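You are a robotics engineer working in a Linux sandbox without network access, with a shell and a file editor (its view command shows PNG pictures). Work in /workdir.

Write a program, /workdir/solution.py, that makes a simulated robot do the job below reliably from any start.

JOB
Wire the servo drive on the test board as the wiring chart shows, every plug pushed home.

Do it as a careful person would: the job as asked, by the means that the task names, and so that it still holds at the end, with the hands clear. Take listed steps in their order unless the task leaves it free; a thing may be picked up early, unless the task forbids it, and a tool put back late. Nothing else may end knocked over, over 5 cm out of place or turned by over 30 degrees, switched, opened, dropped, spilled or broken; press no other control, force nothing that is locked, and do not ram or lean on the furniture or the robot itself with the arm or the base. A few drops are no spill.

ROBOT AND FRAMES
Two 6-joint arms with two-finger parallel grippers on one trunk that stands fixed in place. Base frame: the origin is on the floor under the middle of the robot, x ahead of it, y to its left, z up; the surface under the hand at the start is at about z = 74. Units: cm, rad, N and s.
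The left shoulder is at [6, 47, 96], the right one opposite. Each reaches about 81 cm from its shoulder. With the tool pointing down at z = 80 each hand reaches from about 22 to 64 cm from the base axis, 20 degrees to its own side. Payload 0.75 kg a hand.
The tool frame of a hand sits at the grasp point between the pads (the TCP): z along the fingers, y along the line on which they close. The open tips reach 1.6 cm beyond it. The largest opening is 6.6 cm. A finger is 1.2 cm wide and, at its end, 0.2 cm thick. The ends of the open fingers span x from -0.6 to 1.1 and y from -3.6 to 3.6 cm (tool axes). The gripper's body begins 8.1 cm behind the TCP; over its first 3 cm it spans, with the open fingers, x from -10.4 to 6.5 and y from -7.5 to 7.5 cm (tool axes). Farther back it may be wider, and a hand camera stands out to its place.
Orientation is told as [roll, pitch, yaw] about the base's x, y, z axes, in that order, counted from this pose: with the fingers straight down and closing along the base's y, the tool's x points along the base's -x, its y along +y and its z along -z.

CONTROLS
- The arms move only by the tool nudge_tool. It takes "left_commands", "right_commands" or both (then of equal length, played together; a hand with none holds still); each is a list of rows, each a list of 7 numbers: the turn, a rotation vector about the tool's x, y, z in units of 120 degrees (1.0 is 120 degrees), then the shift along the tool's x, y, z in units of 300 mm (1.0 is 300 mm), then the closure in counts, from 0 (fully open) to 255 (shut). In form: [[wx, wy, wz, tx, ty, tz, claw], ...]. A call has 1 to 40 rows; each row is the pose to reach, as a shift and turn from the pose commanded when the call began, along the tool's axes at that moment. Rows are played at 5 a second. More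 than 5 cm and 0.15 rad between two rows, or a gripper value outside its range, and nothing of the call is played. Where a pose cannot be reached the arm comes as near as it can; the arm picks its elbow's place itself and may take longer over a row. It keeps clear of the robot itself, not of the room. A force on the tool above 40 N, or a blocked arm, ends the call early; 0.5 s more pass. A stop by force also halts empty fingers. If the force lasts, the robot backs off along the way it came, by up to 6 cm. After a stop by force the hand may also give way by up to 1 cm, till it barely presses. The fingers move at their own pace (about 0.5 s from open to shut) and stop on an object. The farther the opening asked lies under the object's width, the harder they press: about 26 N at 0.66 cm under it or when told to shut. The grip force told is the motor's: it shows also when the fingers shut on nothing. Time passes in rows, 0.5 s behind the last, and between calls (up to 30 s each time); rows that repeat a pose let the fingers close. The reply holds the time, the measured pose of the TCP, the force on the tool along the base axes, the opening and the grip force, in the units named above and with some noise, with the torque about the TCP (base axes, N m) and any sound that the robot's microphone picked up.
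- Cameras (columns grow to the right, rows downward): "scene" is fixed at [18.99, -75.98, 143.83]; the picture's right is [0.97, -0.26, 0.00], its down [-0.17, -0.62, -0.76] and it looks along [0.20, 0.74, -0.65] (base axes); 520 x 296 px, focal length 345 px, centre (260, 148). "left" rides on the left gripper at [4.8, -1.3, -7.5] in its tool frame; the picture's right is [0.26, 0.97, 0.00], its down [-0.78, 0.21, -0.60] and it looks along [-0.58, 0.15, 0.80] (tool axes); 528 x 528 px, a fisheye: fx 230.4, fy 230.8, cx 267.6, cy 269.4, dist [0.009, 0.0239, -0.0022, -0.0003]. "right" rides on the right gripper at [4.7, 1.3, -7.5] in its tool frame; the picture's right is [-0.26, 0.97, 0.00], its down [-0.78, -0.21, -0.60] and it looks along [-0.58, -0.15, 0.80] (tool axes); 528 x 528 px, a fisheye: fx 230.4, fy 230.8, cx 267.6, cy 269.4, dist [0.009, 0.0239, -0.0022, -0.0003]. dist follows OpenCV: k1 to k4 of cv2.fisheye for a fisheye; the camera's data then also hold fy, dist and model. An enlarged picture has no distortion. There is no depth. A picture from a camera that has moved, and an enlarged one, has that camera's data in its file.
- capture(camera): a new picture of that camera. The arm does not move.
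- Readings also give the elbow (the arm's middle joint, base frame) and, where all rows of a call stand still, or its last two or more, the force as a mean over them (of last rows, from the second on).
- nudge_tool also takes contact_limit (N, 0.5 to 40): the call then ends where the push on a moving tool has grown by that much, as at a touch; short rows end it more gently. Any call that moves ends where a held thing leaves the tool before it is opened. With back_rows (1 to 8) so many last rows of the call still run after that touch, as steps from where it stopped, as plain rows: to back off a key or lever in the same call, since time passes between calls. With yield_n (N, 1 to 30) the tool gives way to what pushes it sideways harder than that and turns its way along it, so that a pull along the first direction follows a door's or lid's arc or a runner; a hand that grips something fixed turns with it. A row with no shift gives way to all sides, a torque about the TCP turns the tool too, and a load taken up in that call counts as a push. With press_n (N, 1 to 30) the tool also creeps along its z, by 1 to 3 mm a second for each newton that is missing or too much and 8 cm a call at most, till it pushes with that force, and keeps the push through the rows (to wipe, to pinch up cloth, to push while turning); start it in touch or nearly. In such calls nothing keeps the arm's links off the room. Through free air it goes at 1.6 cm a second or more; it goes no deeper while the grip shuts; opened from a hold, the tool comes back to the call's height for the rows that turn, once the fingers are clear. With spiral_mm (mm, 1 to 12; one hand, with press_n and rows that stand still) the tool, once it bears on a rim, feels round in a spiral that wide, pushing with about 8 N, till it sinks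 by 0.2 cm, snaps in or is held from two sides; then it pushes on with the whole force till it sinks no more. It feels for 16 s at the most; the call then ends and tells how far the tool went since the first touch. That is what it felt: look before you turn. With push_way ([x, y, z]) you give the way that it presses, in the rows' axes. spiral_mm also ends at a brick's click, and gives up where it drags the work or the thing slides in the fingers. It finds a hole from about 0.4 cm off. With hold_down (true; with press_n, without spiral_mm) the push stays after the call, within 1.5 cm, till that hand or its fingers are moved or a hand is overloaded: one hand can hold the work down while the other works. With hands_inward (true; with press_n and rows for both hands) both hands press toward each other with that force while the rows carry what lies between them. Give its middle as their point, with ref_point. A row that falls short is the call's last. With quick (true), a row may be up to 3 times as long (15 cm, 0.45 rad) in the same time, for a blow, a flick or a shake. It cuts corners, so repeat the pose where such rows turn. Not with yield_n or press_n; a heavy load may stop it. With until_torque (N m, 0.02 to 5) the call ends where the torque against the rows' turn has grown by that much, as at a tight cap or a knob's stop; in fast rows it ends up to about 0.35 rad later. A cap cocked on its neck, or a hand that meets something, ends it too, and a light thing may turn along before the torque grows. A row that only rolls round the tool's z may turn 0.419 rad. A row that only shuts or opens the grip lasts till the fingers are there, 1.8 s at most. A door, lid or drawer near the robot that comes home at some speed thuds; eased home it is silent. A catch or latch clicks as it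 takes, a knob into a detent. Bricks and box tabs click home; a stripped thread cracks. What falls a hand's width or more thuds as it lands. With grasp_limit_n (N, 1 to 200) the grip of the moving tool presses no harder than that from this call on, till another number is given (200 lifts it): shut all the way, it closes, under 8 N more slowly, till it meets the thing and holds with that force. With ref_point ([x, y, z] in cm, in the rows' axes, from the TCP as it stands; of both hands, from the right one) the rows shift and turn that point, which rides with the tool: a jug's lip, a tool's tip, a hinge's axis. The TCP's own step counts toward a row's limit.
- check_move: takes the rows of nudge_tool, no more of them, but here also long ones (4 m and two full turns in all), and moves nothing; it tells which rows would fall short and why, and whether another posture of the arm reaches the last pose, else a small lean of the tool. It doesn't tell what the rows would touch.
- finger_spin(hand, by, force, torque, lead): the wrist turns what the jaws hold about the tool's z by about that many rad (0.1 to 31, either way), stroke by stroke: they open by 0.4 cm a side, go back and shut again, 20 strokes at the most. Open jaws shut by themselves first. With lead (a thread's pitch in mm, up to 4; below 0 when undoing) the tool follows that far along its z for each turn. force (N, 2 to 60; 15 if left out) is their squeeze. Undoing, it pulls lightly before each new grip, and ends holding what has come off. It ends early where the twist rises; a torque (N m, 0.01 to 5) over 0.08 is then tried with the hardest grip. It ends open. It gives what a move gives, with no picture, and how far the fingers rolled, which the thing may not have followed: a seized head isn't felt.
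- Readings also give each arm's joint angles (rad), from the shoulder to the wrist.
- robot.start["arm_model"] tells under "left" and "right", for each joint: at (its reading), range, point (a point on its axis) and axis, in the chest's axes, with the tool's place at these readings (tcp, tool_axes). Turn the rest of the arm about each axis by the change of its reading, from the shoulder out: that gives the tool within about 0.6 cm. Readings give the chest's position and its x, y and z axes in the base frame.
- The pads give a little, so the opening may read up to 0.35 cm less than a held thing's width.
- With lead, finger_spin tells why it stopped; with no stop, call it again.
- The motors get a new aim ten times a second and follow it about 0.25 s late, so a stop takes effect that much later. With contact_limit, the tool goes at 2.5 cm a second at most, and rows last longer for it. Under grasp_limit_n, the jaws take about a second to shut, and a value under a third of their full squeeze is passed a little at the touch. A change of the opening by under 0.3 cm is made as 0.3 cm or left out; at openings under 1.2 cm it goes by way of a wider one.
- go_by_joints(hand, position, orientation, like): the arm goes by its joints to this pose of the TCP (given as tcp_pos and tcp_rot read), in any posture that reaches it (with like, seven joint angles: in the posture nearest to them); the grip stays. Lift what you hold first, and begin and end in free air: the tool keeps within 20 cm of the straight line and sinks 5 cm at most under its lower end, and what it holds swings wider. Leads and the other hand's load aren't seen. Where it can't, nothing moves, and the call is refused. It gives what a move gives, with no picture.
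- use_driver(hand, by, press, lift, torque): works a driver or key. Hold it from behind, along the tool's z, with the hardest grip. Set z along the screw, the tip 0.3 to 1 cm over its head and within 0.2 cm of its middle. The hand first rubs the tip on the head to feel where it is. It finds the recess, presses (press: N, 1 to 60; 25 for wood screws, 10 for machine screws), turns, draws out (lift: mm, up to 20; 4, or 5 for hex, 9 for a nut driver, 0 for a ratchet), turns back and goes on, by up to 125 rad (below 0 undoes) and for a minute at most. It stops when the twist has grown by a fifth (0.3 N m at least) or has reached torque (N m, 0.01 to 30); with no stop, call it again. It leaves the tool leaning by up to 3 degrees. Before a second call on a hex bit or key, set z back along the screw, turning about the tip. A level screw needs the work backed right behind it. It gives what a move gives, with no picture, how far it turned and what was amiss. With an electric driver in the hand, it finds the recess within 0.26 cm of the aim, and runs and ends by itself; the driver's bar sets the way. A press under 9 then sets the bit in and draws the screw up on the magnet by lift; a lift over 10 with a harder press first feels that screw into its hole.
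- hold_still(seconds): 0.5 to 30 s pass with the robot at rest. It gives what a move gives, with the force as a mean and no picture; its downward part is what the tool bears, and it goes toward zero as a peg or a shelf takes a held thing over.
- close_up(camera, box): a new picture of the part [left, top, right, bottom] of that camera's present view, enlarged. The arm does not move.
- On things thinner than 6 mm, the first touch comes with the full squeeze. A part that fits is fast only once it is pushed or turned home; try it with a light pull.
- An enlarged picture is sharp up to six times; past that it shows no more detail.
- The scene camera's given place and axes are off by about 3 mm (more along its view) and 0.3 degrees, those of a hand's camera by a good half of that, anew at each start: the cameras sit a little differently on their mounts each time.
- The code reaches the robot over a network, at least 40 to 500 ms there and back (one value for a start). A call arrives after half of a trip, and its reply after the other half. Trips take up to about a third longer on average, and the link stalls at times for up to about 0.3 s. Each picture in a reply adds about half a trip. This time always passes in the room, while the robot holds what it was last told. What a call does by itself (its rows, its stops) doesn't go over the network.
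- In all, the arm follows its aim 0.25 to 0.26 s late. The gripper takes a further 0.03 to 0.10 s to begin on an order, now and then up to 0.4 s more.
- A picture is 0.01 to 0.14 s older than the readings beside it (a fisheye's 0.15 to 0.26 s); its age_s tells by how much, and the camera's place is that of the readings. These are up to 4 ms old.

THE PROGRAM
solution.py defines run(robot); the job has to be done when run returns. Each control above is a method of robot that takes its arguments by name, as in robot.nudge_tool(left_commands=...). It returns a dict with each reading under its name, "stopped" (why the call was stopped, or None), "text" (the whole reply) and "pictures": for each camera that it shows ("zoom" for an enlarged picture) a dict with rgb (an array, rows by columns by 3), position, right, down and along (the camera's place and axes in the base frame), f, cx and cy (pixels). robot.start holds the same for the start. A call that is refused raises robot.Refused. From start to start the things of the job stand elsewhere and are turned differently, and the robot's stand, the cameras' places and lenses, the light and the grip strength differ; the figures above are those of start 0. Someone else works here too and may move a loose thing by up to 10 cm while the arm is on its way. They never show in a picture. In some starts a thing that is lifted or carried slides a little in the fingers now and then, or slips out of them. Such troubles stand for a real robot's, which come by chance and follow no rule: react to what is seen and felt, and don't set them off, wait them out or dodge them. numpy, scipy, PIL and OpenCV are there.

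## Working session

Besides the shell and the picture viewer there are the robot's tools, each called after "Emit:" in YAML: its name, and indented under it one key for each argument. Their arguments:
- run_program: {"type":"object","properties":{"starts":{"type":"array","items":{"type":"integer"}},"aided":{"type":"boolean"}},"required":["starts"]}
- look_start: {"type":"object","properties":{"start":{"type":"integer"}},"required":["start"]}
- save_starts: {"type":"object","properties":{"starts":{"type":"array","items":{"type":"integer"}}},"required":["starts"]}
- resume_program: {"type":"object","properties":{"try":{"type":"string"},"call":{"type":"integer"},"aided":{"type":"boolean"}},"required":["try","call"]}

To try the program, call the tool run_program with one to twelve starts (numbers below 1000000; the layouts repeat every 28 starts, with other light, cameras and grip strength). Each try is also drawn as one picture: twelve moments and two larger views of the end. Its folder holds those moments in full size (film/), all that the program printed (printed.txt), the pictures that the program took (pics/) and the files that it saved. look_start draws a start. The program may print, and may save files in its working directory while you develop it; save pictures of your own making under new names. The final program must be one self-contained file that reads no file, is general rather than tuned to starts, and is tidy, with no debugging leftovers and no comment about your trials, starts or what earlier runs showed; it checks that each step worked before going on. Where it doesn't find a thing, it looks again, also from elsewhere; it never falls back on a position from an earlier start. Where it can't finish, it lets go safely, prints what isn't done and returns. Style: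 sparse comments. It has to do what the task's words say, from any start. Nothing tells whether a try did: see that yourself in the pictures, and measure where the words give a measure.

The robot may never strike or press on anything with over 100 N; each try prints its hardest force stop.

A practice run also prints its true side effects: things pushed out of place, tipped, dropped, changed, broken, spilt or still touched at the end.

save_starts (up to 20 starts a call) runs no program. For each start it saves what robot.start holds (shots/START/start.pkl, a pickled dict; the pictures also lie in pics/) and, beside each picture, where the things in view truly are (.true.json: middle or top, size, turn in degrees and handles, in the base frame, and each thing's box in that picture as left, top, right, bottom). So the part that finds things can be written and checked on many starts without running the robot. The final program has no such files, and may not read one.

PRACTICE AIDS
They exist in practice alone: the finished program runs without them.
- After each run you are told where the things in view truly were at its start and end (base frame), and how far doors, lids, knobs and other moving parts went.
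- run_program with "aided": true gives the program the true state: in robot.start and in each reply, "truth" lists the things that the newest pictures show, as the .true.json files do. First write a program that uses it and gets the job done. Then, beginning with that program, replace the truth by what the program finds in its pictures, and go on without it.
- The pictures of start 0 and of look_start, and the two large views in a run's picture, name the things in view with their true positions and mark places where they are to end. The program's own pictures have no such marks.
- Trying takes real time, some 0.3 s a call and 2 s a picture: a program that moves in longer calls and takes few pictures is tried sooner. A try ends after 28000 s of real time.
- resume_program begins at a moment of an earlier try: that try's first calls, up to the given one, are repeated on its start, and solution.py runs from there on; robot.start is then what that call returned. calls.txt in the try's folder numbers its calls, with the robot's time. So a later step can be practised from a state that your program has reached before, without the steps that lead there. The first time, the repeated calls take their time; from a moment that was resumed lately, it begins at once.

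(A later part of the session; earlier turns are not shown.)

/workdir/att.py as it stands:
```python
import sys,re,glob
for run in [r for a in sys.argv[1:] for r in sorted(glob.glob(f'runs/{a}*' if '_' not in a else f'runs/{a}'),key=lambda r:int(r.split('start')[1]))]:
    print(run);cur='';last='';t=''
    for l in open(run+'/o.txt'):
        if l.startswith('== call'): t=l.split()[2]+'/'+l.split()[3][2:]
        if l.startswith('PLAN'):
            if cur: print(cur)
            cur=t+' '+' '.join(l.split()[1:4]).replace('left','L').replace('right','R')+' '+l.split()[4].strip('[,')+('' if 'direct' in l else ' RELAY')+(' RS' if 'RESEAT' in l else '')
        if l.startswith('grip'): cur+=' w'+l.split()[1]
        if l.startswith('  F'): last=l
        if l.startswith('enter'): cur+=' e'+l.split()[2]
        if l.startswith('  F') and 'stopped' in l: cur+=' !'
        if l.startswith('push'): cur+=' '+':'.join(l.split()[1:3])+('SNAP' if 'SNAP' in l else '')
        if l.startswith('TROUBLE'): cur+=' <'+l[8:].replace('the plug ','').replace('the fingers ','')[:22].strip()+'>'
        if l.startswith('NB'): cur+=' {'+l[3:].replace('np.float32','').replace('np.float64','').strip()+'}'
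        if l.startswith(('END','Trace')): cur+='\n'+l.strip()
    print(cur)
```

Emit:
run_program:
  starts: [15,16,18,19,20,21,22,23,24,25,26,27]
  aided: true

```text
start 15: the program ran to its end; ended at 1521 s after 1017 calls; force stops 16, the hardest at 46 N; side effects: none; picture: runs/024_start15/film.png
truly, at the start (base frame, cm): black lead middle [40.0, 6.9, 74.3]; black plug middle [38.3, 26.1, 74.7], turned 5.0 degrees; black plug middle [41.6, -12.3, 74.7], turned -175.0 degrees; yellow lead middle [36.9, -18.7, 74.3]; yellow plug middle [35.6, 0.6, 74.7], turned 4.0 degrees; yellow plug middle [38.0, -38.0, 74.7], turned -176.0 degrees; blue lead middle [34.1, 10.5, 74.4]; blue plug middle [33.5, 29.9, 74.8], turned 1.0 degrees; blue plug middle [35.6, -8.7, 74.8], turned -171.0 degrees; green lead middle [31.1, -17.7, 74.4]; green plug middle [29.6, 1.9, 74.8], turned 4.0 degrees; green plug middle [32.3, -37.2, 74.8], turned -176.0 degrees; red lead middle [31.1, 4.5, 74.3]; red plug middle [27.3, 30.4, 74.8], turned 8.0 degrees; red plug middle [34.6, -21.4, 74.8], turned -172.0 degrees
truly, at the end (base frame, cm): black lead middle [36.5, 17.8, 76.2]; black plug middle [45.8, 24.5, 78.2], turned -90.0 degrees; black plug middle [45.8, 7.8, 78.2], turned -91.0 degrees; yellow lead middle [36.7, 6.7, 75.3]; yellow plug middle [45.8, 19.5, 78.2], turned -91.0 degrees; yellow plug middle [37.4, -11.8, 74.7], turned -166.0 degrees; blue lead middle [32.2, 10.3, 74.4]; blue plug middle [33.2, 29.4, 74.8], turned -13.0 degrees; blue plug middle [34.0, -8.8, 74.8], turned -175.0 degrees; green lead middle [31.1, -17.7, 74.4]; green plug middle [29.6, 1.9, 74.8], turned 4.0 degrees; green plug middle [32.3, -37.2, 74.8], turned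 -176.0 degrees; red lead middle [30.8, 4.5, 74.3]; red plug middle [27.3, 30.4, 74.8], turned 6.0 degrees; red plug middle [34.7, -21.4, 74.8], turned -172.0 degrees
Not done: the black lead is not home in a POWER socket.
Not done: the black lead is not home in a POWER socket.
Not done: the yellow lead is not home in a SENSOR socket.
Not done: the yellow lead is not home in a SENSOR socket.
Not done: the red lead is not home in a LAMP socket.
Not done: the red lead is not home in a LAMP socket.
Not done: the green lead is not home in a KEYS socket.
Not done: the green lead is not home in a KEYS socket.
Not done: the blue lead is not home in a PEDAL socket.
Not done: the blue lead is not home in a PEDAL socket.

start 16: the program ran to its end; ended at 1530 s after 1132 calls; force stops 26, the hardest at 40 N; side effects: none; picture: runs/024_start16/film.png
truly, at the start (base frame, cm): black lead middle [40.9, 9.8, 74.3]; black plug middle [40.0, 29.1, 74.7], turned 2.0 degrees; black plug middle [41.7, -9.5, 74.7], turned -178.0 degrees; yellow lead middle [38.6, -8.1, 74.3]; yellow plug middle [39.1, 11.2, 74.7], turned -2.0 degrees; yellow plug middle [38.0, -27.4, 74.7], turned 178.0 degrees; blue lead middle [35.5, 8.7, 74.4]; blue plug middle [35.5, 28.1, 74.8], turned 0.0 degrees; blue plug middle [35.3, -10.6, 74.8], turned 180.0 degrees; green lead middle [28.2, -10.8, 74.4]; green plug middle [27.6, 8.8, 74.8], turned 1.0 degrees; green plug middle [28.5, -30.4, 74.8], turned -179.0 degrees; red lead middle [24.3, 5.7, 74.3]; red plug middle [24.7, 31.8, 74.8], turned -1.0 degrees; red plug middle [23.7, -20.5, 74.8], turned 179.0 degrees; wiring chart middle [68.9, -5.4, 87.3], turned -90.0 degrees
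truly, at the end (base frame, cm): black lead middle [36.5, 14.7, 77.5]; black plug middle [45.8, 24.5, 78.2], turned -90.0 degrees; black plug middle [45.8, 7.8, 78.2], turned -89.0 degrees; yellow lead middle [37.1, 7.1, 75.3]; yellow plug middle [45.8, 19.5, 78.2], turned -90.0 degrees; yellow plug middle [39.9, -10.9, 74.8], turned -144.0 degrees; blue lead middle [35.7, 8.7, 74.4]; blue plug middle [35.5, 28.1, 74.8], turned 0.0 degrees; blue plug middle [35.3, -10.6, 74.8], turned 180.0 degrees; green lead middle [28.2, -10.8, 74.4]; green plug middle [27.6, 8.8, 74.8], turned 1.0 degrees; green plug middle [28.5, -30.4, 74.8], turned -179.0 degrees; red lead middle [24.3, 5.7, 74.3]; red plug middle [24.7, 31.8, 74.8], turned -1.0 degrees; red plug middle [23.7, -20.5, 74.8], turned 179.0 degrees; wiring chart middle [68.9, -5.4, 87.3], turned -90.0 degrees
Not done: the black lead is not home in a POWER socket.
Not done: the black lead is not home in a POWER socket.
Not done: the yellow lead is not home in a SENSOR socket.
Not done: the yellow lead is not home in a SENSOR socket.
Not done: the red lead is not home in a LAMP socket.
Not done: the red lead is not home in a LAMP socket.
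Not done: the green lead is not home in a KEYS socket.
Not done: the green lead is not home in a KEYS socket.
Not done: the blue lead is not home in a PEDAL socket.
Not done: the blue lead is not home in a PEDAL socket.

start 18: the program ran to its end; ended at 1526 s after 1073 calls; force stops 29, the hardest at 40 N; side effects: none; picture: runs/024_start18/film.png
truly, at the start (base frame, cm): black lead middle [39.3, -5.3, 74.3]; black plug middle [36.6, 13.8, 74.8], turned 11.0 degrees; black plug middle [40.8, -24.5, 74.7], turned -176.0 degrees; yellow lead middle [29.6, -13.9, 74.3]; yellow plug middle [28.1, 5.4, 74.7], turned 4.0 degrees; yellow plug middle [31.1, -33.1, 74.7], turned -176.0 degrees; blue lead middle [37.4, 4.8, 74.3]; blue plug middle [39.7, 24.1, 74.8], turned -7.0 degrees; blue plug middle [34.6, -14.3, 74.8], turned 171.0 degrees; green lead middle [29.3, -24.4, 74.6]; green plug middle [37.3, -6.8, 74.9], turned -33.0 degrees; green plug middle [25.6, -43.4, 74.8], turned 177.0 degrees; red lead middle [25.0, -1.0, 74.3]; red plug middle [24.9, 25.1, 74.8], turned 0.0 degrees; red plug middle [24.8, -27.2, 74.8], turned 180.0 degrees
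truly, at the end (base frame, cm): black lead middle [36.2, 11.0, 76.1]; black plug middle [45.8, 19.5, 78.2], turned -90.0 degrees; black plug middle [45.8, 2.8, 78.2], turned -90.0 degrees; yellow lead middle [32.3, 7.8, 75.3]; yellow plug middle [45.8, 14.5, 78.2], turned -90.0 degrees; yellow plug middle [32.2, -8.2, 74.7], turned -163.0 degrees; blue lead middle [37.4, 4.8, 74.3]; blue plug middle [39.8, 24.1, 74.8], turned -7.0 degrees; blue plug middle [34.8, -14.3, 74.8], turned 172.0 degrees; green lead middle [27.3, -19.4, 74.7]; green plug middle [35.3, -2.7, 75.0], turned 134.0 degrees; green plug middle [23.2, -38.4, 74.8], turned -21.0 degrees; red lead middle [25.0, -1.0, 74.3]; red plug middle [24.9, 25.1, 74.8], turned 0.0 degrees; red plug middle [24.8, -27.2, 74.8], turned 180.0 degrees; wiring chart middle [69.0, -9.3, 87.3], turned -90.0 degrees
Not done: the black lead is not home in a POWER socket.
Not done: the black lead is not home in a POWER socket.
Not done: the yellow lead is not home in a SENSOR socket.
Not done: the yellow lead is not home in a SENSOR socket.
Not done: the red lead is not home in a LAMP socket.
Not done: the red lead is not home in a LAMP socket.
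Not done: the green lead is not home in a KEYS socket.
Not done: the green lead is not home in a KEYS socket.
Not done: the blue lead is not home in a PEDAL socket.
Not done: the blue lead is not home in a PEDAL socket.

start 19: the program ran to its end; ended at 1524 s after 1058 calls; force stops 20, the hardest at 40 N; side effects: none; picture: runs/024_start19/film.png
truly, at the start (base frame, cm): black lead middle [42.3, 11.0, 74.3]; black plug middle [43.4, 30.2, 74.7], turned -4.0 degrees; black plug middle [41.0, -8.3, 74.7], turned 176.0 degrees; yellow lead middle [40.3, -16.5, 74.3]; yellow plug middle [36.8, 2.5, 74.7], turned 10.0 degrees; yellow plug middle [43.7, -35.5, 74.7], turned -170.0 degrees; blue lead middle [31.8, -0.1, 74.4]; blue plug middle [30.1, 19.1, 74.8], turned 4.0 degrees; blue plug middle [33.1, -19.4, 74.8], turned -176.0 degrees; green lead middle [27.2, -15.8, 74.4]; green plug middle [28.1, 3.7, 74.8], turned -3.0 degrees; green plug middle [26.0, -35.4, 74.8], turned 177.0 degrees; red lead middle [24.1, -1.7, 74.3]; red plug middle [23.9, 24.4, 74.8], turned 0.0 degrees; red plug middle [24.0, -27.9, 74.8], turned -180.0 degrees
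truly, at the end (base frame, cm): black lead middle [36.4, 17.0, 76.0]; black plug middle [45.8, 24.5, 78.2], turned -90.0 degrees; black plug middle [45.8, 7.8, 78.2], turned -90.0 degrees; yellow lead middle [36.3, 7.3, 75.4]; yellow plug middle [45.8, 19.5, 78.2], turned -90.0 degrees; yellow plug middle [39.4, -10.3, 74.7], turned -150.0 degrees; blue lead middle [28.9, -0.2, 74.5]; blue plug middle [25.3, 18.8, 74.8], turned -169.0 degrees; blue plug middle [30.6, -19.4, 74.8], turned 1.0 degrees; green lead middle [27.1, -15.9, 74.4]; green plug middle [27.4, 3.6, 74.8], turned 3.0 degrees; green plug middle [26.0, -35.5, 74.8], turned 177.0 degrees; red lead middle [24.1, -1.7, 74.3]; red plug middle [23.9, 24.4, 74.8], turned 0.0 degrees; red plug middle [24.0, -27.9, 74.8], turned -180.0 degrees; wiring chart middle [68.5, -5.2, 87.3], turned -89.0 degrees
Not done: the black lead is not home in a POWER socket.
Not done: the black lead is not home in a POWER socket.
Not done: the yellow lead is not home in a SENSOR socket.
Not done: the yellow lead is not home in a SENSOR socket.
Not done: the red lead is not home in a LAMP socket.
Not done: the red lead is not home in a LAMP socket.
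Not done: the green lead is not home in a KEYS socket.
Not done: the green lead is not home in a KEYS socket.
Not done: the blue lead is not home in a PEDAL socket.
Not done: the blue lead is not home in a PEDAL socket.

start 20: the program ran to its end; ended at 1524 s after 1192 calls; force stops 35, the hardest at 44 N; side effects: none; picture: runs/024_start20/film.png
truly, at the start (base frame, cm): black lead middle [41.1, -5.7, 74.3]; black plug middle [41.4, 13.6, 74.7], turned -1.0 degrees; black plug middle [40.7, -25.0, 74.7], turned 179.0 degrees; yellow lead middle [38.4, -18.5, 74.3]; yellow plug middle [39.1, 0.7, 74.7], turned -2.0 degrees; yellow plug middle [37.5, -37.8, 74.7], turned 178.0 degrees; blue lead middle [35.8, 0.7, 74.4]; blue plug middle [31.9, 19.7, 74.8], turned 11.0 degrees; blue plug middle [39.4, -18.3, 74.8], turned -170.0 degrees; green lead middle [28.9, -10.9, 74.4]; green plug middle [25.4, 8.4, 74.8], turned 13.0 degrees; green plug middle [30.6, -30.4, 74.8], turned -177.0 degrees; red lead middle [29.5, 5.0, 74.3]; red plug middle [26.3, 31.0, 74.8], turned 7.0 degrees; red plug middle [32.5, -21.0, 74.8], turned -173.0 degrees; wiring chart middle [70.3, -5.9, 87.3], turned -90.0 degrees
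truly, at the end (base frame, cm): black lead middle [36.2, 16.0, 76.1]; black plug middle [45.8, 24.5, 78.2], turned -90.0 degrees; black plug middle [45.8, 7.8, 78.2], turned -90.0 degrees; yellow lead middle [36.3, 6.9, 75.9]; yellow plug middle [45.8, 19.5, 78.2], turned -90.0 degrees; yellow plug middle [37.3, -11.5, 74.7], turned -166.0 degrees; blue lead middle [23.5, -7.3, 74.4]; blue plug middle [32.1, 3.8, 74.8], turned -61.0 degrees; blue plug middle [33.9, -11.8, 74.8], turned -66.0 degrees; green lead middle [28.9, -10.9, 74.3]; green plug middle [25.5, 8.4, 74.8], turned 13.0 degrees; green plug middle [30.7, -30.4, 74.8], turned -177.0 degrees; red lead middle [29.4, 5.0, 74.3]; red plug middle [26.4, 31.0, 74.8], turned 6.0 degrees; red plug middle [32.6, -20.9, 74.8], turned -173.0 degrees; wiring chart middle [70.3, -5.9, 87.3], turned -90.0 degrees
Not done: the black lead is not home in a POWER socket.
Not done: the black lead is not home in a POWER socket.
Not done: the yellow lead is not home in a SENSOR socket.
Not done: the yellow lead is not home in a SENSOR socket.
Not done: the red lead is not home in a LAMP socket.
Not done: the red lead is not home in a LAMP socket.
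Not done: the green lead is not home in a KEYS socket.
Not done: the green lead is not home in a KEYS socket.
Not done: the blue lead is not home in a PEDAL socket.
Not done: the blue lead is not home in a PEDAL socket.

start 21: the program ran to its end; ended at 1511 s after 1116 calls; force stops 26, the hardest at 40 N; side effects: none; picture: runs/024_start21/film.png
truly, at the start (base frame, cm): black lead middle [40.2, 13.5, 74.3]; black plug middle [39.6, 32.8, 74.7], turned 1.0 degrees; black plug middle [43.4, -5.4, 74.7], turned -163.0 degrees; yellow lead middle [38.1, -6.6, 74.3]; yellow plug middle [37.4, 12.7, 74.7], turned 0.0 degrees; yellow plug middle [39.4, -25.8, 74.7], turned -175.0 degrees; blue lead middle [34.1, 11.8, 74.3]; blue plug middle [34.0, 31.1, 74.8], turned 0.0 degrees; blue plug middle [34.3, -7.6, 74.8], turned -179.0 degrees; green lead middle [26.4, -11.1, 74.3]; green plug middle [28.4, 8.4, 74.8], turned -6.0 degrees; green plug middle [24.0, -30.6, 74.8], turned 173.0 degrees; red lead middle [27.2, 11.1, 74.5]; red plug middle [26.8, 37.0, 74.8], turned 0.0 degrees; red plug middle [35.8, -12.2, 74.8], turned -134.0 degrees; wiring chart middle [69.0, -4.3, 87.3], turned -92.0 degrees
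truly, at the end (base frame, cm): black lead middle [36.6, 23.3, 76.5]; black plug middle [45.8, 29.5, 78.2], turned -90.0 degrees; black plug middle [45.8, 12.7, 78.2], turned -89.0 degrees; yellow lead middle [37.0, 11.5, 75.3]; yellow plug middle [45.8, 24.5, 78.2], turned -90.0 degrees; yellow plug middle [38.6, -6.8, 74.7], turned -161.0 degrees; blue lead middle [33.5, 11.8, 74.3]; blue plug middle [34.0, 31.1, 74.8], turned -2.0 degrees; blue plug middle [34.3, -7.5, 74.8], turned -178.0 degrees; green lead middle [26.4, -11.1, 74.3]; green plug middle [28.4, 8.4, 74.8], turned -6.0 degrees; green plug middle [24.0, -30.6, 74.8], turned 173.0 degrees; red lead middle [27.2, 11.1, 74.5]; red plug middle [26.8, 37.0, 74.8], turned 0.0 degrees; red plug middle [35.8, -12.2, 74.8], turned -134.0 degrees
Not done: the black lead is not home in a POWER socket.
Not done: the black lead is not home in a POWER socket.
Not done: the yellow lead is not home in a SENSOR socket.
Not done: the yellow lead is not home in a SENSOR socket.
Not done: the red lead is not home in a LAMP socket.
Not done: the red lead is not home in a LAMP socket.
Not done: the green lead is not home in a KEYS socket.
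Not done: the green lead is not home in a KEYS socket.
Not done: the blue lead is not home in a PEDAL socket.
Not done: the blue lead is not home in a PEDAL socket.

start 22: the program ran to its end; ended at 1050 s after 844 calls; force stops 0; side effects: none; picture: runs/024_start22/film.png
truly, at the start (base frame, cm): black lead middle [52.0, 11.7, 74.3]; black plug middle [52.9, 31.0, 74.7], turned -3.0 degrees; black plug middle [51.0, -7.6, 74.7], turned 177.0 degrees; yellow lead middle [44.5, -12.4, 74.4]; yellow plug middle [47.0, 6.7, 74.7], turned -5.0 degrees; yellow plug middle [41.6, -31.5, 74.7], turned 172.0 degrees; blue lead middle [46.6, -2.7, 74.3]; blue plug middle [40.2, 15.6, 74.8], turned 20.0 degrees; blue plug middle [53.1, -20.9, 74.8], turned -161.0 degrees; green lead middle [39.5, -20.9, 74.4]; green plug middle [40.4, -1.3, 74.8], turned -3.0 degrees; green plug middle [38.4, -40.5, 74.8], turned 177.0 degrees; red lead middle [35.7, -4.7, 74.3]; red plug middle [35.6, 21.4, 74.8], turned 0.0 degrees; red plug middle [35.4, -30.9, 74.8], turned 180.0 degrees
truly, at the end (base frame, cm): black lead middle [52.0, 11.7, 74.3]; black plug middle [52.9, 31.0, 74.7], turned -3.0 degrees; black plug middle [51.0, -7.6, 74.7], turned 177.0 degrees; yellow lead middle [44.5, -12.4, 74.4]; yellow plug middle [47.0, 6.7, 74.7], turned -5.0 degrees; yellow plug middle [41.6, -31.5, 74.7], turned 172.0 degrees; blue lead middle [46.6, -2.7, 74.3]; blue plug middle [40.2, 15.6, 74.8], turned 20.0 degrees; blue plug middle [53.1, -20.9, 74.8], turned -161.0 degrees; green lead middle [39.5, -20.9, 74.4]; green plug middle [40.4, -1.3, 74.8], turned -3.0 degrees; green plug middle [38.4, -40.5, 74.8], turned 177.0 degrees; red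 lead middle [35.7, -4.7, 74.3]; red plug middle [35.6, 21.4, 74.8], turned 0.0 degrees; red plug middle [35.4, -30.9, 74.8], turned 180.0 degrees; wiring chart middle [79.5, -5.9, 87.3], turned -89.0 degrees
Not done: the black lead is not home in a POWER socket.
Not done: the black lead is not home in a POWER socket.
Not done: the yellow lead is not home in a SENSOR socket.
Not done: the yellow lead is not home in a SENSOR socket.
Not done: the red lead is not home in a LAMP socket.
Not done: the red lead is not home in a LAMP socket.
Not done: the green lead is not home in a KEYS socket.
Not done: the green lead is not home in a KEYS socket.
Not done: the blue lead is not home in a PEDAL socket.
Not done: the blue lead is not home in a PEDAL socket.

start 23: the program ran to its end; ended at 1581 s after 916 calls; force stops 18, the hardest at 40 N; side effects: none; picture: runs/024_start23/film.png
truly, at the start (base frame, cm): black lead middle [39.9, 0.6, 74.5]; black plug middle [38.1, 19.7, 74.7], turned 3.0 degrees; black plug middle [37.6, -18.1, 74.7], turned 159.0 degrees; yellow lead middle [40.8, -7.9, 74.4]; yellow plug middle [37.5, 10.7, 74.7], turned 24.0 degrees; yellow plug middle [41.8, -27.1, 74.7], turned -176.0 degrees; blue lead middle [33.4, 6.0, 74.4]; blue plug middle [33.3, 25.3, 74.8], turned 0.0 degrees; blue plug middle [32.4, -13.2, 74.8], turned 171.0 degrees; green lead middle [30.3, -11.0, 74.4]; green plug middle [30.5, 8.6, 74.8], turned -1.0 degrees; green plug middle [29.8, -30.6, 74.8], turned 179.0 degrees; red lead middle [32.3, -0.2, 74.3]; red plug middle [29.5, 25.8, 74.8], turned 6.0 degrees; red plug middle [34.7, -26.3, 74.8], turned -175.0 degrees
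truly, at the end (base frame, cm): black lead middle [38.4, 19.6, 76.0]; black plug middle [45.7, 24.4, 78.2], turned -87.0 degrees; black plug middle [45.8, 7.8, 78.2], turned -90.0 degrees; yellow lead middle [33.3, -5.0, 75.2]; yellow plug middle [35.9, 10.4, 75.1], turned -55.0 degrees; yellow plug middle [42.8, -20.7, 74.7], turned -138.0 degrees; blue lead middle [33.0, 6.1, 74.4]; blue plug middle [32.1, 25.5, 74.8], turned 3.0 degrees; blue plug middle [32.6, -13.2, 74.8], turned 173.0 degrees; green lead middle [30.3, -11.0, 74.4]; green plug middle [30.5, 8.6, 74.8], turned -1.0 degrees; green plug middle [29.8, -30.6, 74.8], turned 179.0 degrees; red lead middle [32.3, -0.2, 74.3]; red plug middle [29.6, 25.8, 74.8], turned 6.0 degrees; red plug middle [34.7, -26.3, 74.8], turned -175.0 degrees
Not done: the black lead is not home in a POWER socket.
Not done: the black lead is not home in a POWER socket.
Not done: the yellow lead is not home in a SENSOR socket.
Not done: the yellow lead is not home in a SENSOR socket.
Not done: the red lead is not home in a LAMP socket.
Not done: the red lead is not home in a LAMP socket.
Not done: the green lead is not home in a KEYS socket.
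Not done: the green lead is not home in a KEYS socket.
Not done: the blue lead is not home in a PEDAL socket.
Not done: the blue lead is not home in a PEDAL socket.

start 24: the program ran to its end; ended at 1519 s after 1145 calls; force stops 27, the hardest at 40 N; side effects: none; picture: runs/024_start24/film.png
truly, at the start (base frame, cm): black lead middle [43.1, 6.5, 74.3]; black plug middle [42.0, 25.7, 74.7], turned 3.0 degrees; black plug middle [44.0, -12.8, 74.7], turned -177.0 degrees; yellow lead middle [35.2, -19.0, 74.3]; yellow plug middle [36.0, 0.3, 74.7], turned -1.0 degrees; yellow plug middle [34.1, -38.2, 74.7], turned 173.0 degrees; blue lead middle [38.0, -0.9, 74.4]; blue plug middle [35.4, 18.3, 74.8], turned 7.0 degrees; blue plug middle [39.5, -20.2, 74.8], turned -174.0 degrees; green lead middle [31.3, -10.7, 74.4]; green plug middle [28.6, 8.7, 74.8], turned 8.0 degrees; green plug middle [32.8, -30.2, 74.8], turned -179.0 degrees; red lead middle [25.9, 0.7, 74.3]; red plug middle [28.7, 26.7, 74.8], turned -6.0 degrees; red plug middle [22.9, -25.2, 74.8], turned 174.0 degrees; wiring chart middle [68.1, -11.7, 87.3], turned -90.0 degrees
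truly, at the end (base frame, cm): black lead middle [36.2, 11.1, 76.1]; black plug middle [45.8, 19.5, 78.2], turned -90.0 degrees; black plug middle [45.8, 2.8, 78.2], turned -90.0 degrees; yellow lead middle [36.1, 6.2, 76.2]; yellow plug middle [45.8, 14.5, 78.2], turned -90.0 degrees; yellow plug middle [45.8, -1.8, 78.1], turned -90.0 degrees; blue lead middle [38.1, -0.8, 74.3]; blue plug middle [35.5, 18.4, 74.8], turned 9.0 degrees; blue plug middle [39.6, -20.1, 74.8], turned -176.0 degrees; green lead middle [30.5, -8.0, 74.3]; green plug middle [28.4, 11.4, 74.8], turned 10.0 degrees; green plug middle [33.1, -27.5, 74.8], turned -168.0 degrees; red lead middle [25.9, 0.7, 74.3]; red plug middle [28.7, 26.7, 74.8], turned -6.0 degrees; red plug middle [22.9, -25.2, 74.8], turned 174.0 degrees; wiring chart middle [68.1, -11.7, 87.3], turned -90.0 degrees
Not done: the black lead is not home in a POWER socket.
Not done: the black lead is not home in a POWER socket.
Not done: the yellow lead is not home in a SENSOR socket.
Not done: the yellow lead is not home in a SENSOR socket.
Not done: the red lead is not home in a LAMP socket.
Not done: the red lead is not home in a LAMP socket.
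Not done: the green lead is not home in a KEYS socket.
Not done: the green lead is not home in a KEYS socket.
Not done: the blue lead is not home in a PEDAL socket.
Not done: the blue lead is not home in a PEDAL socket.

start 25: the program ran to its end; ended at 1511 s after 1141 calls; force stops 30, the hardest at 40 N; side effects: none; picture: runs/024_start25/film.png
truly, at the start (base frame, cm): black lead middle [39.3, 4.3, 74.3]; black plug middle [39.6, 23.6, 74.7], turned -1.0 degrees; black plug middle [39.0, -15.0, 74.7], turned 179.0 degrees; yellow lead middle [40.2, -21.2, 74.3]; yellow plug middle [43.8, -2.2, 74.7], turned -11.0 degrees; yellow plug middle [36.4, -40.1, 74.7], turned 169.0 degrees; blue lead middle [33.0, 10.9, 74.4]; blue plug middle [32.7, 30.2, 74.8], turned 0.0 degrees; blue plug middle [33.0, -8.5, 74.8], turned -179.0 degrees; green lead middle [31.8, -4.6, 74.4]; green plug middle [31.6, 15.0, 74.8], turned 0.0 degrees; green plug middle [31.7, -24.2, 74.8], turned -180.0 degrees; red lead middle [26.0, 3.0, 74.3]; red plug middle [27.0, 29.1, 74.8], turned -3.0 degrees; red plug middle [24.7, -23.2, 74.8], turned 178.0 degrees; wiring chart middle [69.5, -1.0, 87.3], turned -90.0 degrees
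truly, at the end (base frame, cm): black lead middle [36.0, 16.1, 76.7]; black plug middle [45.8, 24.5, 78.2], turned -90.0 degrees; black plug middle [45.8, 7.8, 78.2], turned -90.0 degrees; yellow lead middle [35.6, 6.2, 76.1]; yellow plug middle [45.8, 19.5, 78.2], turned -90.0 degrees; yellow plug middle [32.7, -12.4, 74.7], turned -179.0 degrees; blue lead middle [32.6, 11.0, 74.3]; blue plug middle [32.7, 30.3, 74.8], turned -6.0 degrees; blue plug middle [33.7, -8.2, 74.8], turned -179.0 degrees; green lead middle [31.2, -4.6, 74.3]; green plug middle [30.7, 15.0, 74.8], turned 2.0 degrees; green plug middle [31.8, -24.2, 74.8], turned -178.0 degrees; red lead middle [26.0, 3.0, 74.3]; red plug middle [27.0, 29.1, 74.8], turned -3.0 degrees; red plug middle [24.7, -23.2, 74.8], turned 178.0 degrees
Not done: the black lead is not home in a POWER socket.
Not done: the black lead is not home in a POWER socket.
Not done: the yellow lead is not home in a SENSOR socket.
Not done: the yellow lead is not home in a SENSOR socket.
Not done: the red lead is not home in a LAMP socket.
Not done: the red lead is not home in a LAMP socket.
Not done: the green lead is not home in a KEYS socket.
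Not done: the green lead is not home in a KEYS socket.
Not done: the blue lead is not home in a PEDAL socket.
Not done: the blue lead is not home in a PEDAL socket.

start 26: the program ran to its end; ended at 1557 s after 935 calls; force stops 22, the hardest at 42 N; side effects: none; picture: runs/024_start26/film.png
truly, at the start (base frame, cm): black lead middle [45.4, 3.1, 74.3]; black plug middle [42.9, 22.2, 74.7], turned 7.0 degrees; black plug middle [47.9, -16.1, 74.7], turned -173.0 degrees; yellow lead middle [44.1, -4.4, 74.3]; yellow plug middle [42.0, 14.8, 74.7], turned 6.0 degrees; yellow plug middle [46.2, -23.6, 74.7], turned -174.0 degrees; blue lead middle [38.8, 10.1, 74.4]; blue plug middle [38.5, 29.5, 74.8], turned 1.0 degrees; blue plug middle [38.8, -9.2, 74.8], turned -179.0 degrees; green lead middle [34.4, -8.0, 74.4]; green plug middle [34.4, 11.6, 74.8], turned 0.0 degrees; green plug middle [34.1, -27.6, 74.8], turned 180.0 degrees; red lead middle [30.4, 1.7, 74.3]; red plug middle [30.2, 27.9, 74.8], turned 0.0 degrees; red plug middle [30.4, -24.4, 74.8], turned -180.0 degrees
truly, at the end (base frame, cm): black lead middle [42.7, 24.4, 77.8]; black plug middle [50.8, 29.5, 78.2], turned -90.0 degrees; black plug middle [50.7, 12.9, 78.2], turned -93.0 degrees; yellow lead middle [40.7, 13.1, 75.4]; yellow plug middle [50.8, 24.5, 78.1], turned -90.0 degrees; yellow plug middle [44.5, -3.7, 74.7], turned -145.0 degrees; blue lead middle [38.0, 10.0, 74.3]; blue plug middle [37.2, 29.4, 74.8], turned 1.0 degrees; blue plug middle [39.0, -9.3, 74.8], turned -179.0 degrees; green lead middle [34.4, -8.0, 74.4]; green plug middle [34.4, 11.6, 74.8], turned 0.0 degrees; green plug middle [34.1, -27.6, 74.8], turned 180.0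 degrees; red lead middle [30.4, 1.7, 74.3]; red plug middle [30.2, 27.9, 74.8], turned 0.0 degrees; red plug middle [30.4, -24.4, 74.8], turned -180.0 degrees
Not done: the black lead is not home in a POWER socket.
Not done: the black lead is not home in a POWER socket.
Not done: the yellow lead is not home in a SENSOR socket.
Not done: the yellow lead is not home in a SENSOR socket.
Not done: the red lead is not home in a LAMP socket.
Not done: the red lead is not home in a LAMP socket.
Not done: the green lead is not home in a KEYS socket.
Not done: the green lead is not home in a KEYS socket.
Not done: the blue lead is not home in a PEDAL socket.
Not done: the blue lead is not home in a PEDAL socket.

start 27: the program ran to its end; ended at 1534 s after 1085 calls; force stops 34, the hardest at 40 N; side effects: none; picture: runs/024_start27/film.png
truly, at the start (base frame, cm): black lead middle [38.4, -1.0, 74.5]; black plug middle [37.9, 18.3, 74.7], turned -7.0 degrees; black plug middle [39.6, -20.2, 74.7], turned 180.0 degrees; yellow lead middle [35.9, -14.1, 74.3]; yellow plug middle [38.8, 4.7, 74.7], turned 2.0 degrees; yellow plug middle [31.9, -32.9, 74.7], turned 172.0 degrees; blue lead middle [34.2, 8.2, 74.4]; blue plug middle [35.0, 27.5, 74.8], turned 0.0 degrees; blue plug middle [31.2, -10.9, 74.8], turned 167.0 degrees; green lead middle [29.4, -20.5, 74.4]; green plug middle [30.7, -0.9, 74.8], turned -5.0 degrees; green plug middle [27.9, -40.0, 74.8], turned 176.0 degrees; red lead middle [27.0, -1.3, 74.3]; red plug middle [29.1, 24.7, 74.8], turned -5.0 degrees; red plug middle [24.6, -27.4, 74.8], turned 175.0 degrees; wiring chart middle [69.7, -10.4, 87.3], turned -90.0 degrees
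truly, at the end (base frame, cm): black lead middle [36.2, 16.0, 76.1]; black plug middle [45.8, 24.5, 78.2], turned -90.0 degrees; black plug middle [45.8, 7.8, 78.2], turned -90.0 degrees; yellow lead middle [36.1, 11.5, 76.3]; yellow plug middle [45.8, 19.5, 78.2], turned -91.0 degrees; yellow plug middle [45.8, 3.2, 78.2], turned -90.0 degrees; blue lead middle [36.4, 16.0, 74.3]; blue plug middle [34.4, 35.2, 74.8], turned 0.0 degrees; blue plug middle [37.3, -3.2, 74.8], turned 175.0 degrees; green lead middle [29.4, -20.5, 74.4]; green plug middle [30.7, -0.9, 74.8], turned -5.0 degrees; green plug middle [27.9, -40.0, 74.8], turned 176.0 degrees; red lead middle [26.9, -1.3, 74.3]; red plug middle [29.2, 24.8, 74.8], turned -8.0 degrees; red plug middle [24.7, -27.4, 74.8], turned 175.0 degrees; wiring chart middle [69.7, -10.4, 87.3], turned -90.0 degrees
Not done: the black lead is not home in a POWER socket.
Not done: the black lead is not home in a POWER socket.
Not done: the yellow lead is not home in a SENSOR socket.
Not done: the yellow lead is not home in a SENSOR socket.
Not done: the red lead is not home in a LAMP socket.
Not done: the red lead is not home in a LAMP socket.
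Not done: the green lead is not home in a KEYS socket.
Not done: the green lead is not home in a KEYS socket.
Not done: the blue lead is not home in a PEDAL socket.
Not done: the blue lead is not home in a PEDAL socket.
```

```bash
cd /workdir && python3 att.py 024_start15 | cut -c1-200 | head -30; grep -l Traceback runs/024*/o.txt; grep -h examine runs/024_start15/o.txt | head -12; echo; head -40 runs/024_start22/o.txt | cut -c1-220
```

```text
runs/024_start15
27/69 black 25.87 L 0.5 w2.1 e0.36 18:1.1SNAP <can't multiply sequenc>
Traceback (most recent call last):
63/135 black 25.87 L 0.5 RS w2.1 37:1.66
80/157 black 25.87 L 0.72 RS w2.1 37:1.88
98/181 black 25.87 L 0.5 RS w2.1 -23:-0.96 {pulled out} e0.32 18:1.06SNAP <can't multiply sequenc>
Traceback (most recent call last):
129/223 black 25.87 L 0.5 RS w2.1 37:1.38
147/247 black 25.87 L 0.4 RS w2.1 ! 37:1.27
163/267 black 25.87 L 0.5 RS w2.1 -23:-1.08 {pulled out} e0.34 18:1.08SNAP <can't multiply sequenc>
Traceback (most recent call last):
194/305 black 25.87 L 0.4 RS w2.1 ! 37:1.52
212/331 black 25.87 L 0.6 RS w2.1 ! 37:2.26
229/353 black 25.87 L 0.6 RS w2.1 -29:-1.7 {pulled out} e0.19 e0.43 18:1.14SNAP <can't multiply sequenc>
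Traceback (most recent call last):
272/406 black 25.87 L 0.4 RS w2.1 ! 37:1.53
288/427 black 25.87 L 0.5 RS w2.06 37:1.82
307/451 black 25.87 L 0.4 RS w2.1 -23:-1.01 {pulled out} e0.3 18:0.94SNAP <can't multiply sequenc>
Traceback (most recent call last):
337/489 black 25.87 L 0.4 RS w2.1 37:1.71
357/518 black 25.87 L 0.4 RS w2.1 ! 37:1.77
373/538 black 9.2 L 0.5 w2.1 e0.3 18:1.06SNAP <can't multiply sequenc>
Traceback (most recent call last):
413/606 black 9.2 L 0.5 RS w2.1 37:1.22
433/636 black 9.2 L 0.5 RS w2.1 ! 27:1.02
450/660 black 9.2 L 0.5 RS w2.1 -23:-3.48 {pulled out} e0.41 15:0.88SNAP <can't multiply sequenc>
Traceback (most recent call last):
484/707 black 9.2 L 0.5 RS w2.1 ! 37:1.23
503/737 black 9.2 L 0.6 RS w2.1 ! 37:1.2
522/763 black 9.2 L 0.4 RS w2.1 -20:-2.03 {pulled out} e0.33 18:1.07SNAP <can't multiply sequenc>
runs/024_start15/o.txt
runs/024_start16/o.txt
runs/024_start18/o.txt
runs/024_start19/o.txt
runs/024_start20/o.txt
runs/024_start21/o.txt
runs/024_start23/o.txt
runs/024_start24/o.txt
runs/024_start25/o.txt
runs/024_start26/o.txt
runs/024_start27/o.txt
examine black 25.87 False [ 0.3   0.09 -0.15  0.   -0.05 -0.02] 0.58 0 T[1.36 0.33 0.01] 0 90
examine black 25.87 False [ 0.3   0.05 -0.1  -0.   -0.04 -0.01] 0.54 0 T[1.36 0.32 0.01] 1 89
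examine black 25.87 False [ 0.21  0.03 -0.12 -0.   -0.04 -0.01] 0.7 0 T[1.36 0.32 0.01] 1 90
examine black 25.87 False [ 0.25  0.1  -0.2  -0.   -0.07 -0.03] 0.57 0 T[1.37 0.34 0.01] -0 91
examine black 25.87 False [ 0.29  0.06 -0.1  -0.   -0.04 -0.01] 0.68 0 T[1.37 0.34 0.01] 1 89
examine black 25.87 False [ 0.25  0.07 -0.14  0.   -0.05 -0.01] 0.64 0 T[1.37 0.34 0.01] 1 90
examine black 25.87 False [ 0.2   0.08 -0.19  0.   -0.07 -0.02] 0.65 0 T[1.39 0.33 0.01] 1 91
examine black 25.87 False [ 0.25  0.07 -0.07  0.   -0.03 -0.01] 0.64 0 T[1.39 0.33 0.11] 1 88
examine black 25.87 False [ 0.22  0.05 -0.1   0.   -0.03 -0.01] 0.63 0 T[1.39 0.33 0.01] 1 89
examine black 25.87 False [ 0.29  0.08 -0.17 -0.   -0.06 -0.02] 0.64 0 T[1.41 0.32 0.01] 0 90
examine black 25.87 False [ 0.25  0.07 -0.12 -0.   -0.04 -0.01] 0.65 0 T[1.41 0.32 0.01] 0 89
examine black 25.87 False [ 0.29  0.05 -0.1   0.   -0.04 -0.01] 0.65 0 T[1.41 0.32 0.01] 0 89

chart 0.75 1.06 {'POWER': 'black', 'SENSOR': 'yellow', 'LAMP': 'red', 'KEYS': 'green', 'PEDAL': 'blue'}
[56.75 -1.79 78.19 -0.  ] 
 [-0.01  0.01 -0.01  0.04  0.02 -0.03 -0.04  0.09  0.06 -0.    0.   -0.    0.02  0.11  0.14 -0.01  0.  ] 
 [-0.   -0.    0.   -0.01  0.02  0.03  0.12 -0.08 -0.07 -0.    0.   -0.   -0.02 -0.13  0.09 -0.    0.  ]
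== call 27 t=73 cpu=24 home 0
TROUBLE no way to the next pose 
== call 36 t=85 cpu=26 home 0
TROUBLE no way to the next pose 
== call 45 t=96 cpu=27 home 0
TROUBLE no way to the next pose 
== call 54 t=108 cpu=28 home 0
TROUBLE no way to the next pose 
== call 63 t=118 cpu=29 home 0
TROUBLE no way to the next pose 
== call 72 t=129 cpu=29 home 0
TROUBLE no way to the next pose 
== call 81 t=140 cpu=30 home 0
TROUBLE no way to the next pose 
== call 90 t=150 cpu=30 home 0
TROUBLE no way to the next pose 
== call 99 t=161 cpu=31 home 0
TROUBLE no way to the next pose 
== call 108 t=172 cpu=32 home 0
TROUBLE no way to the next pose 
== call 117 t=183 cpu=32 home 0
TROUBLE no way to the next pose 
== call 126 t=194 cpu=33 home 0
TROUBLE no way to the next pose 
== call 135 t=204 cpu=34 home 0
TROUBLE no way to the next pose 
== call 144 t=215 cpu=34 home 0
TROUBLE no way to the next pose 
== call 153 t=226 cpu=35 home 0
TROUBLE no way to the next pose 
== call 162 t=236 cpu=35 home 0
TROUBLE no way to the next pose 
== call 171 t=247 cpu=36 home 0
TROUBLE no way to the next pose 
== call 180 t=258 cpu=36 home 0
TROUBLE no way to the next pose 
```

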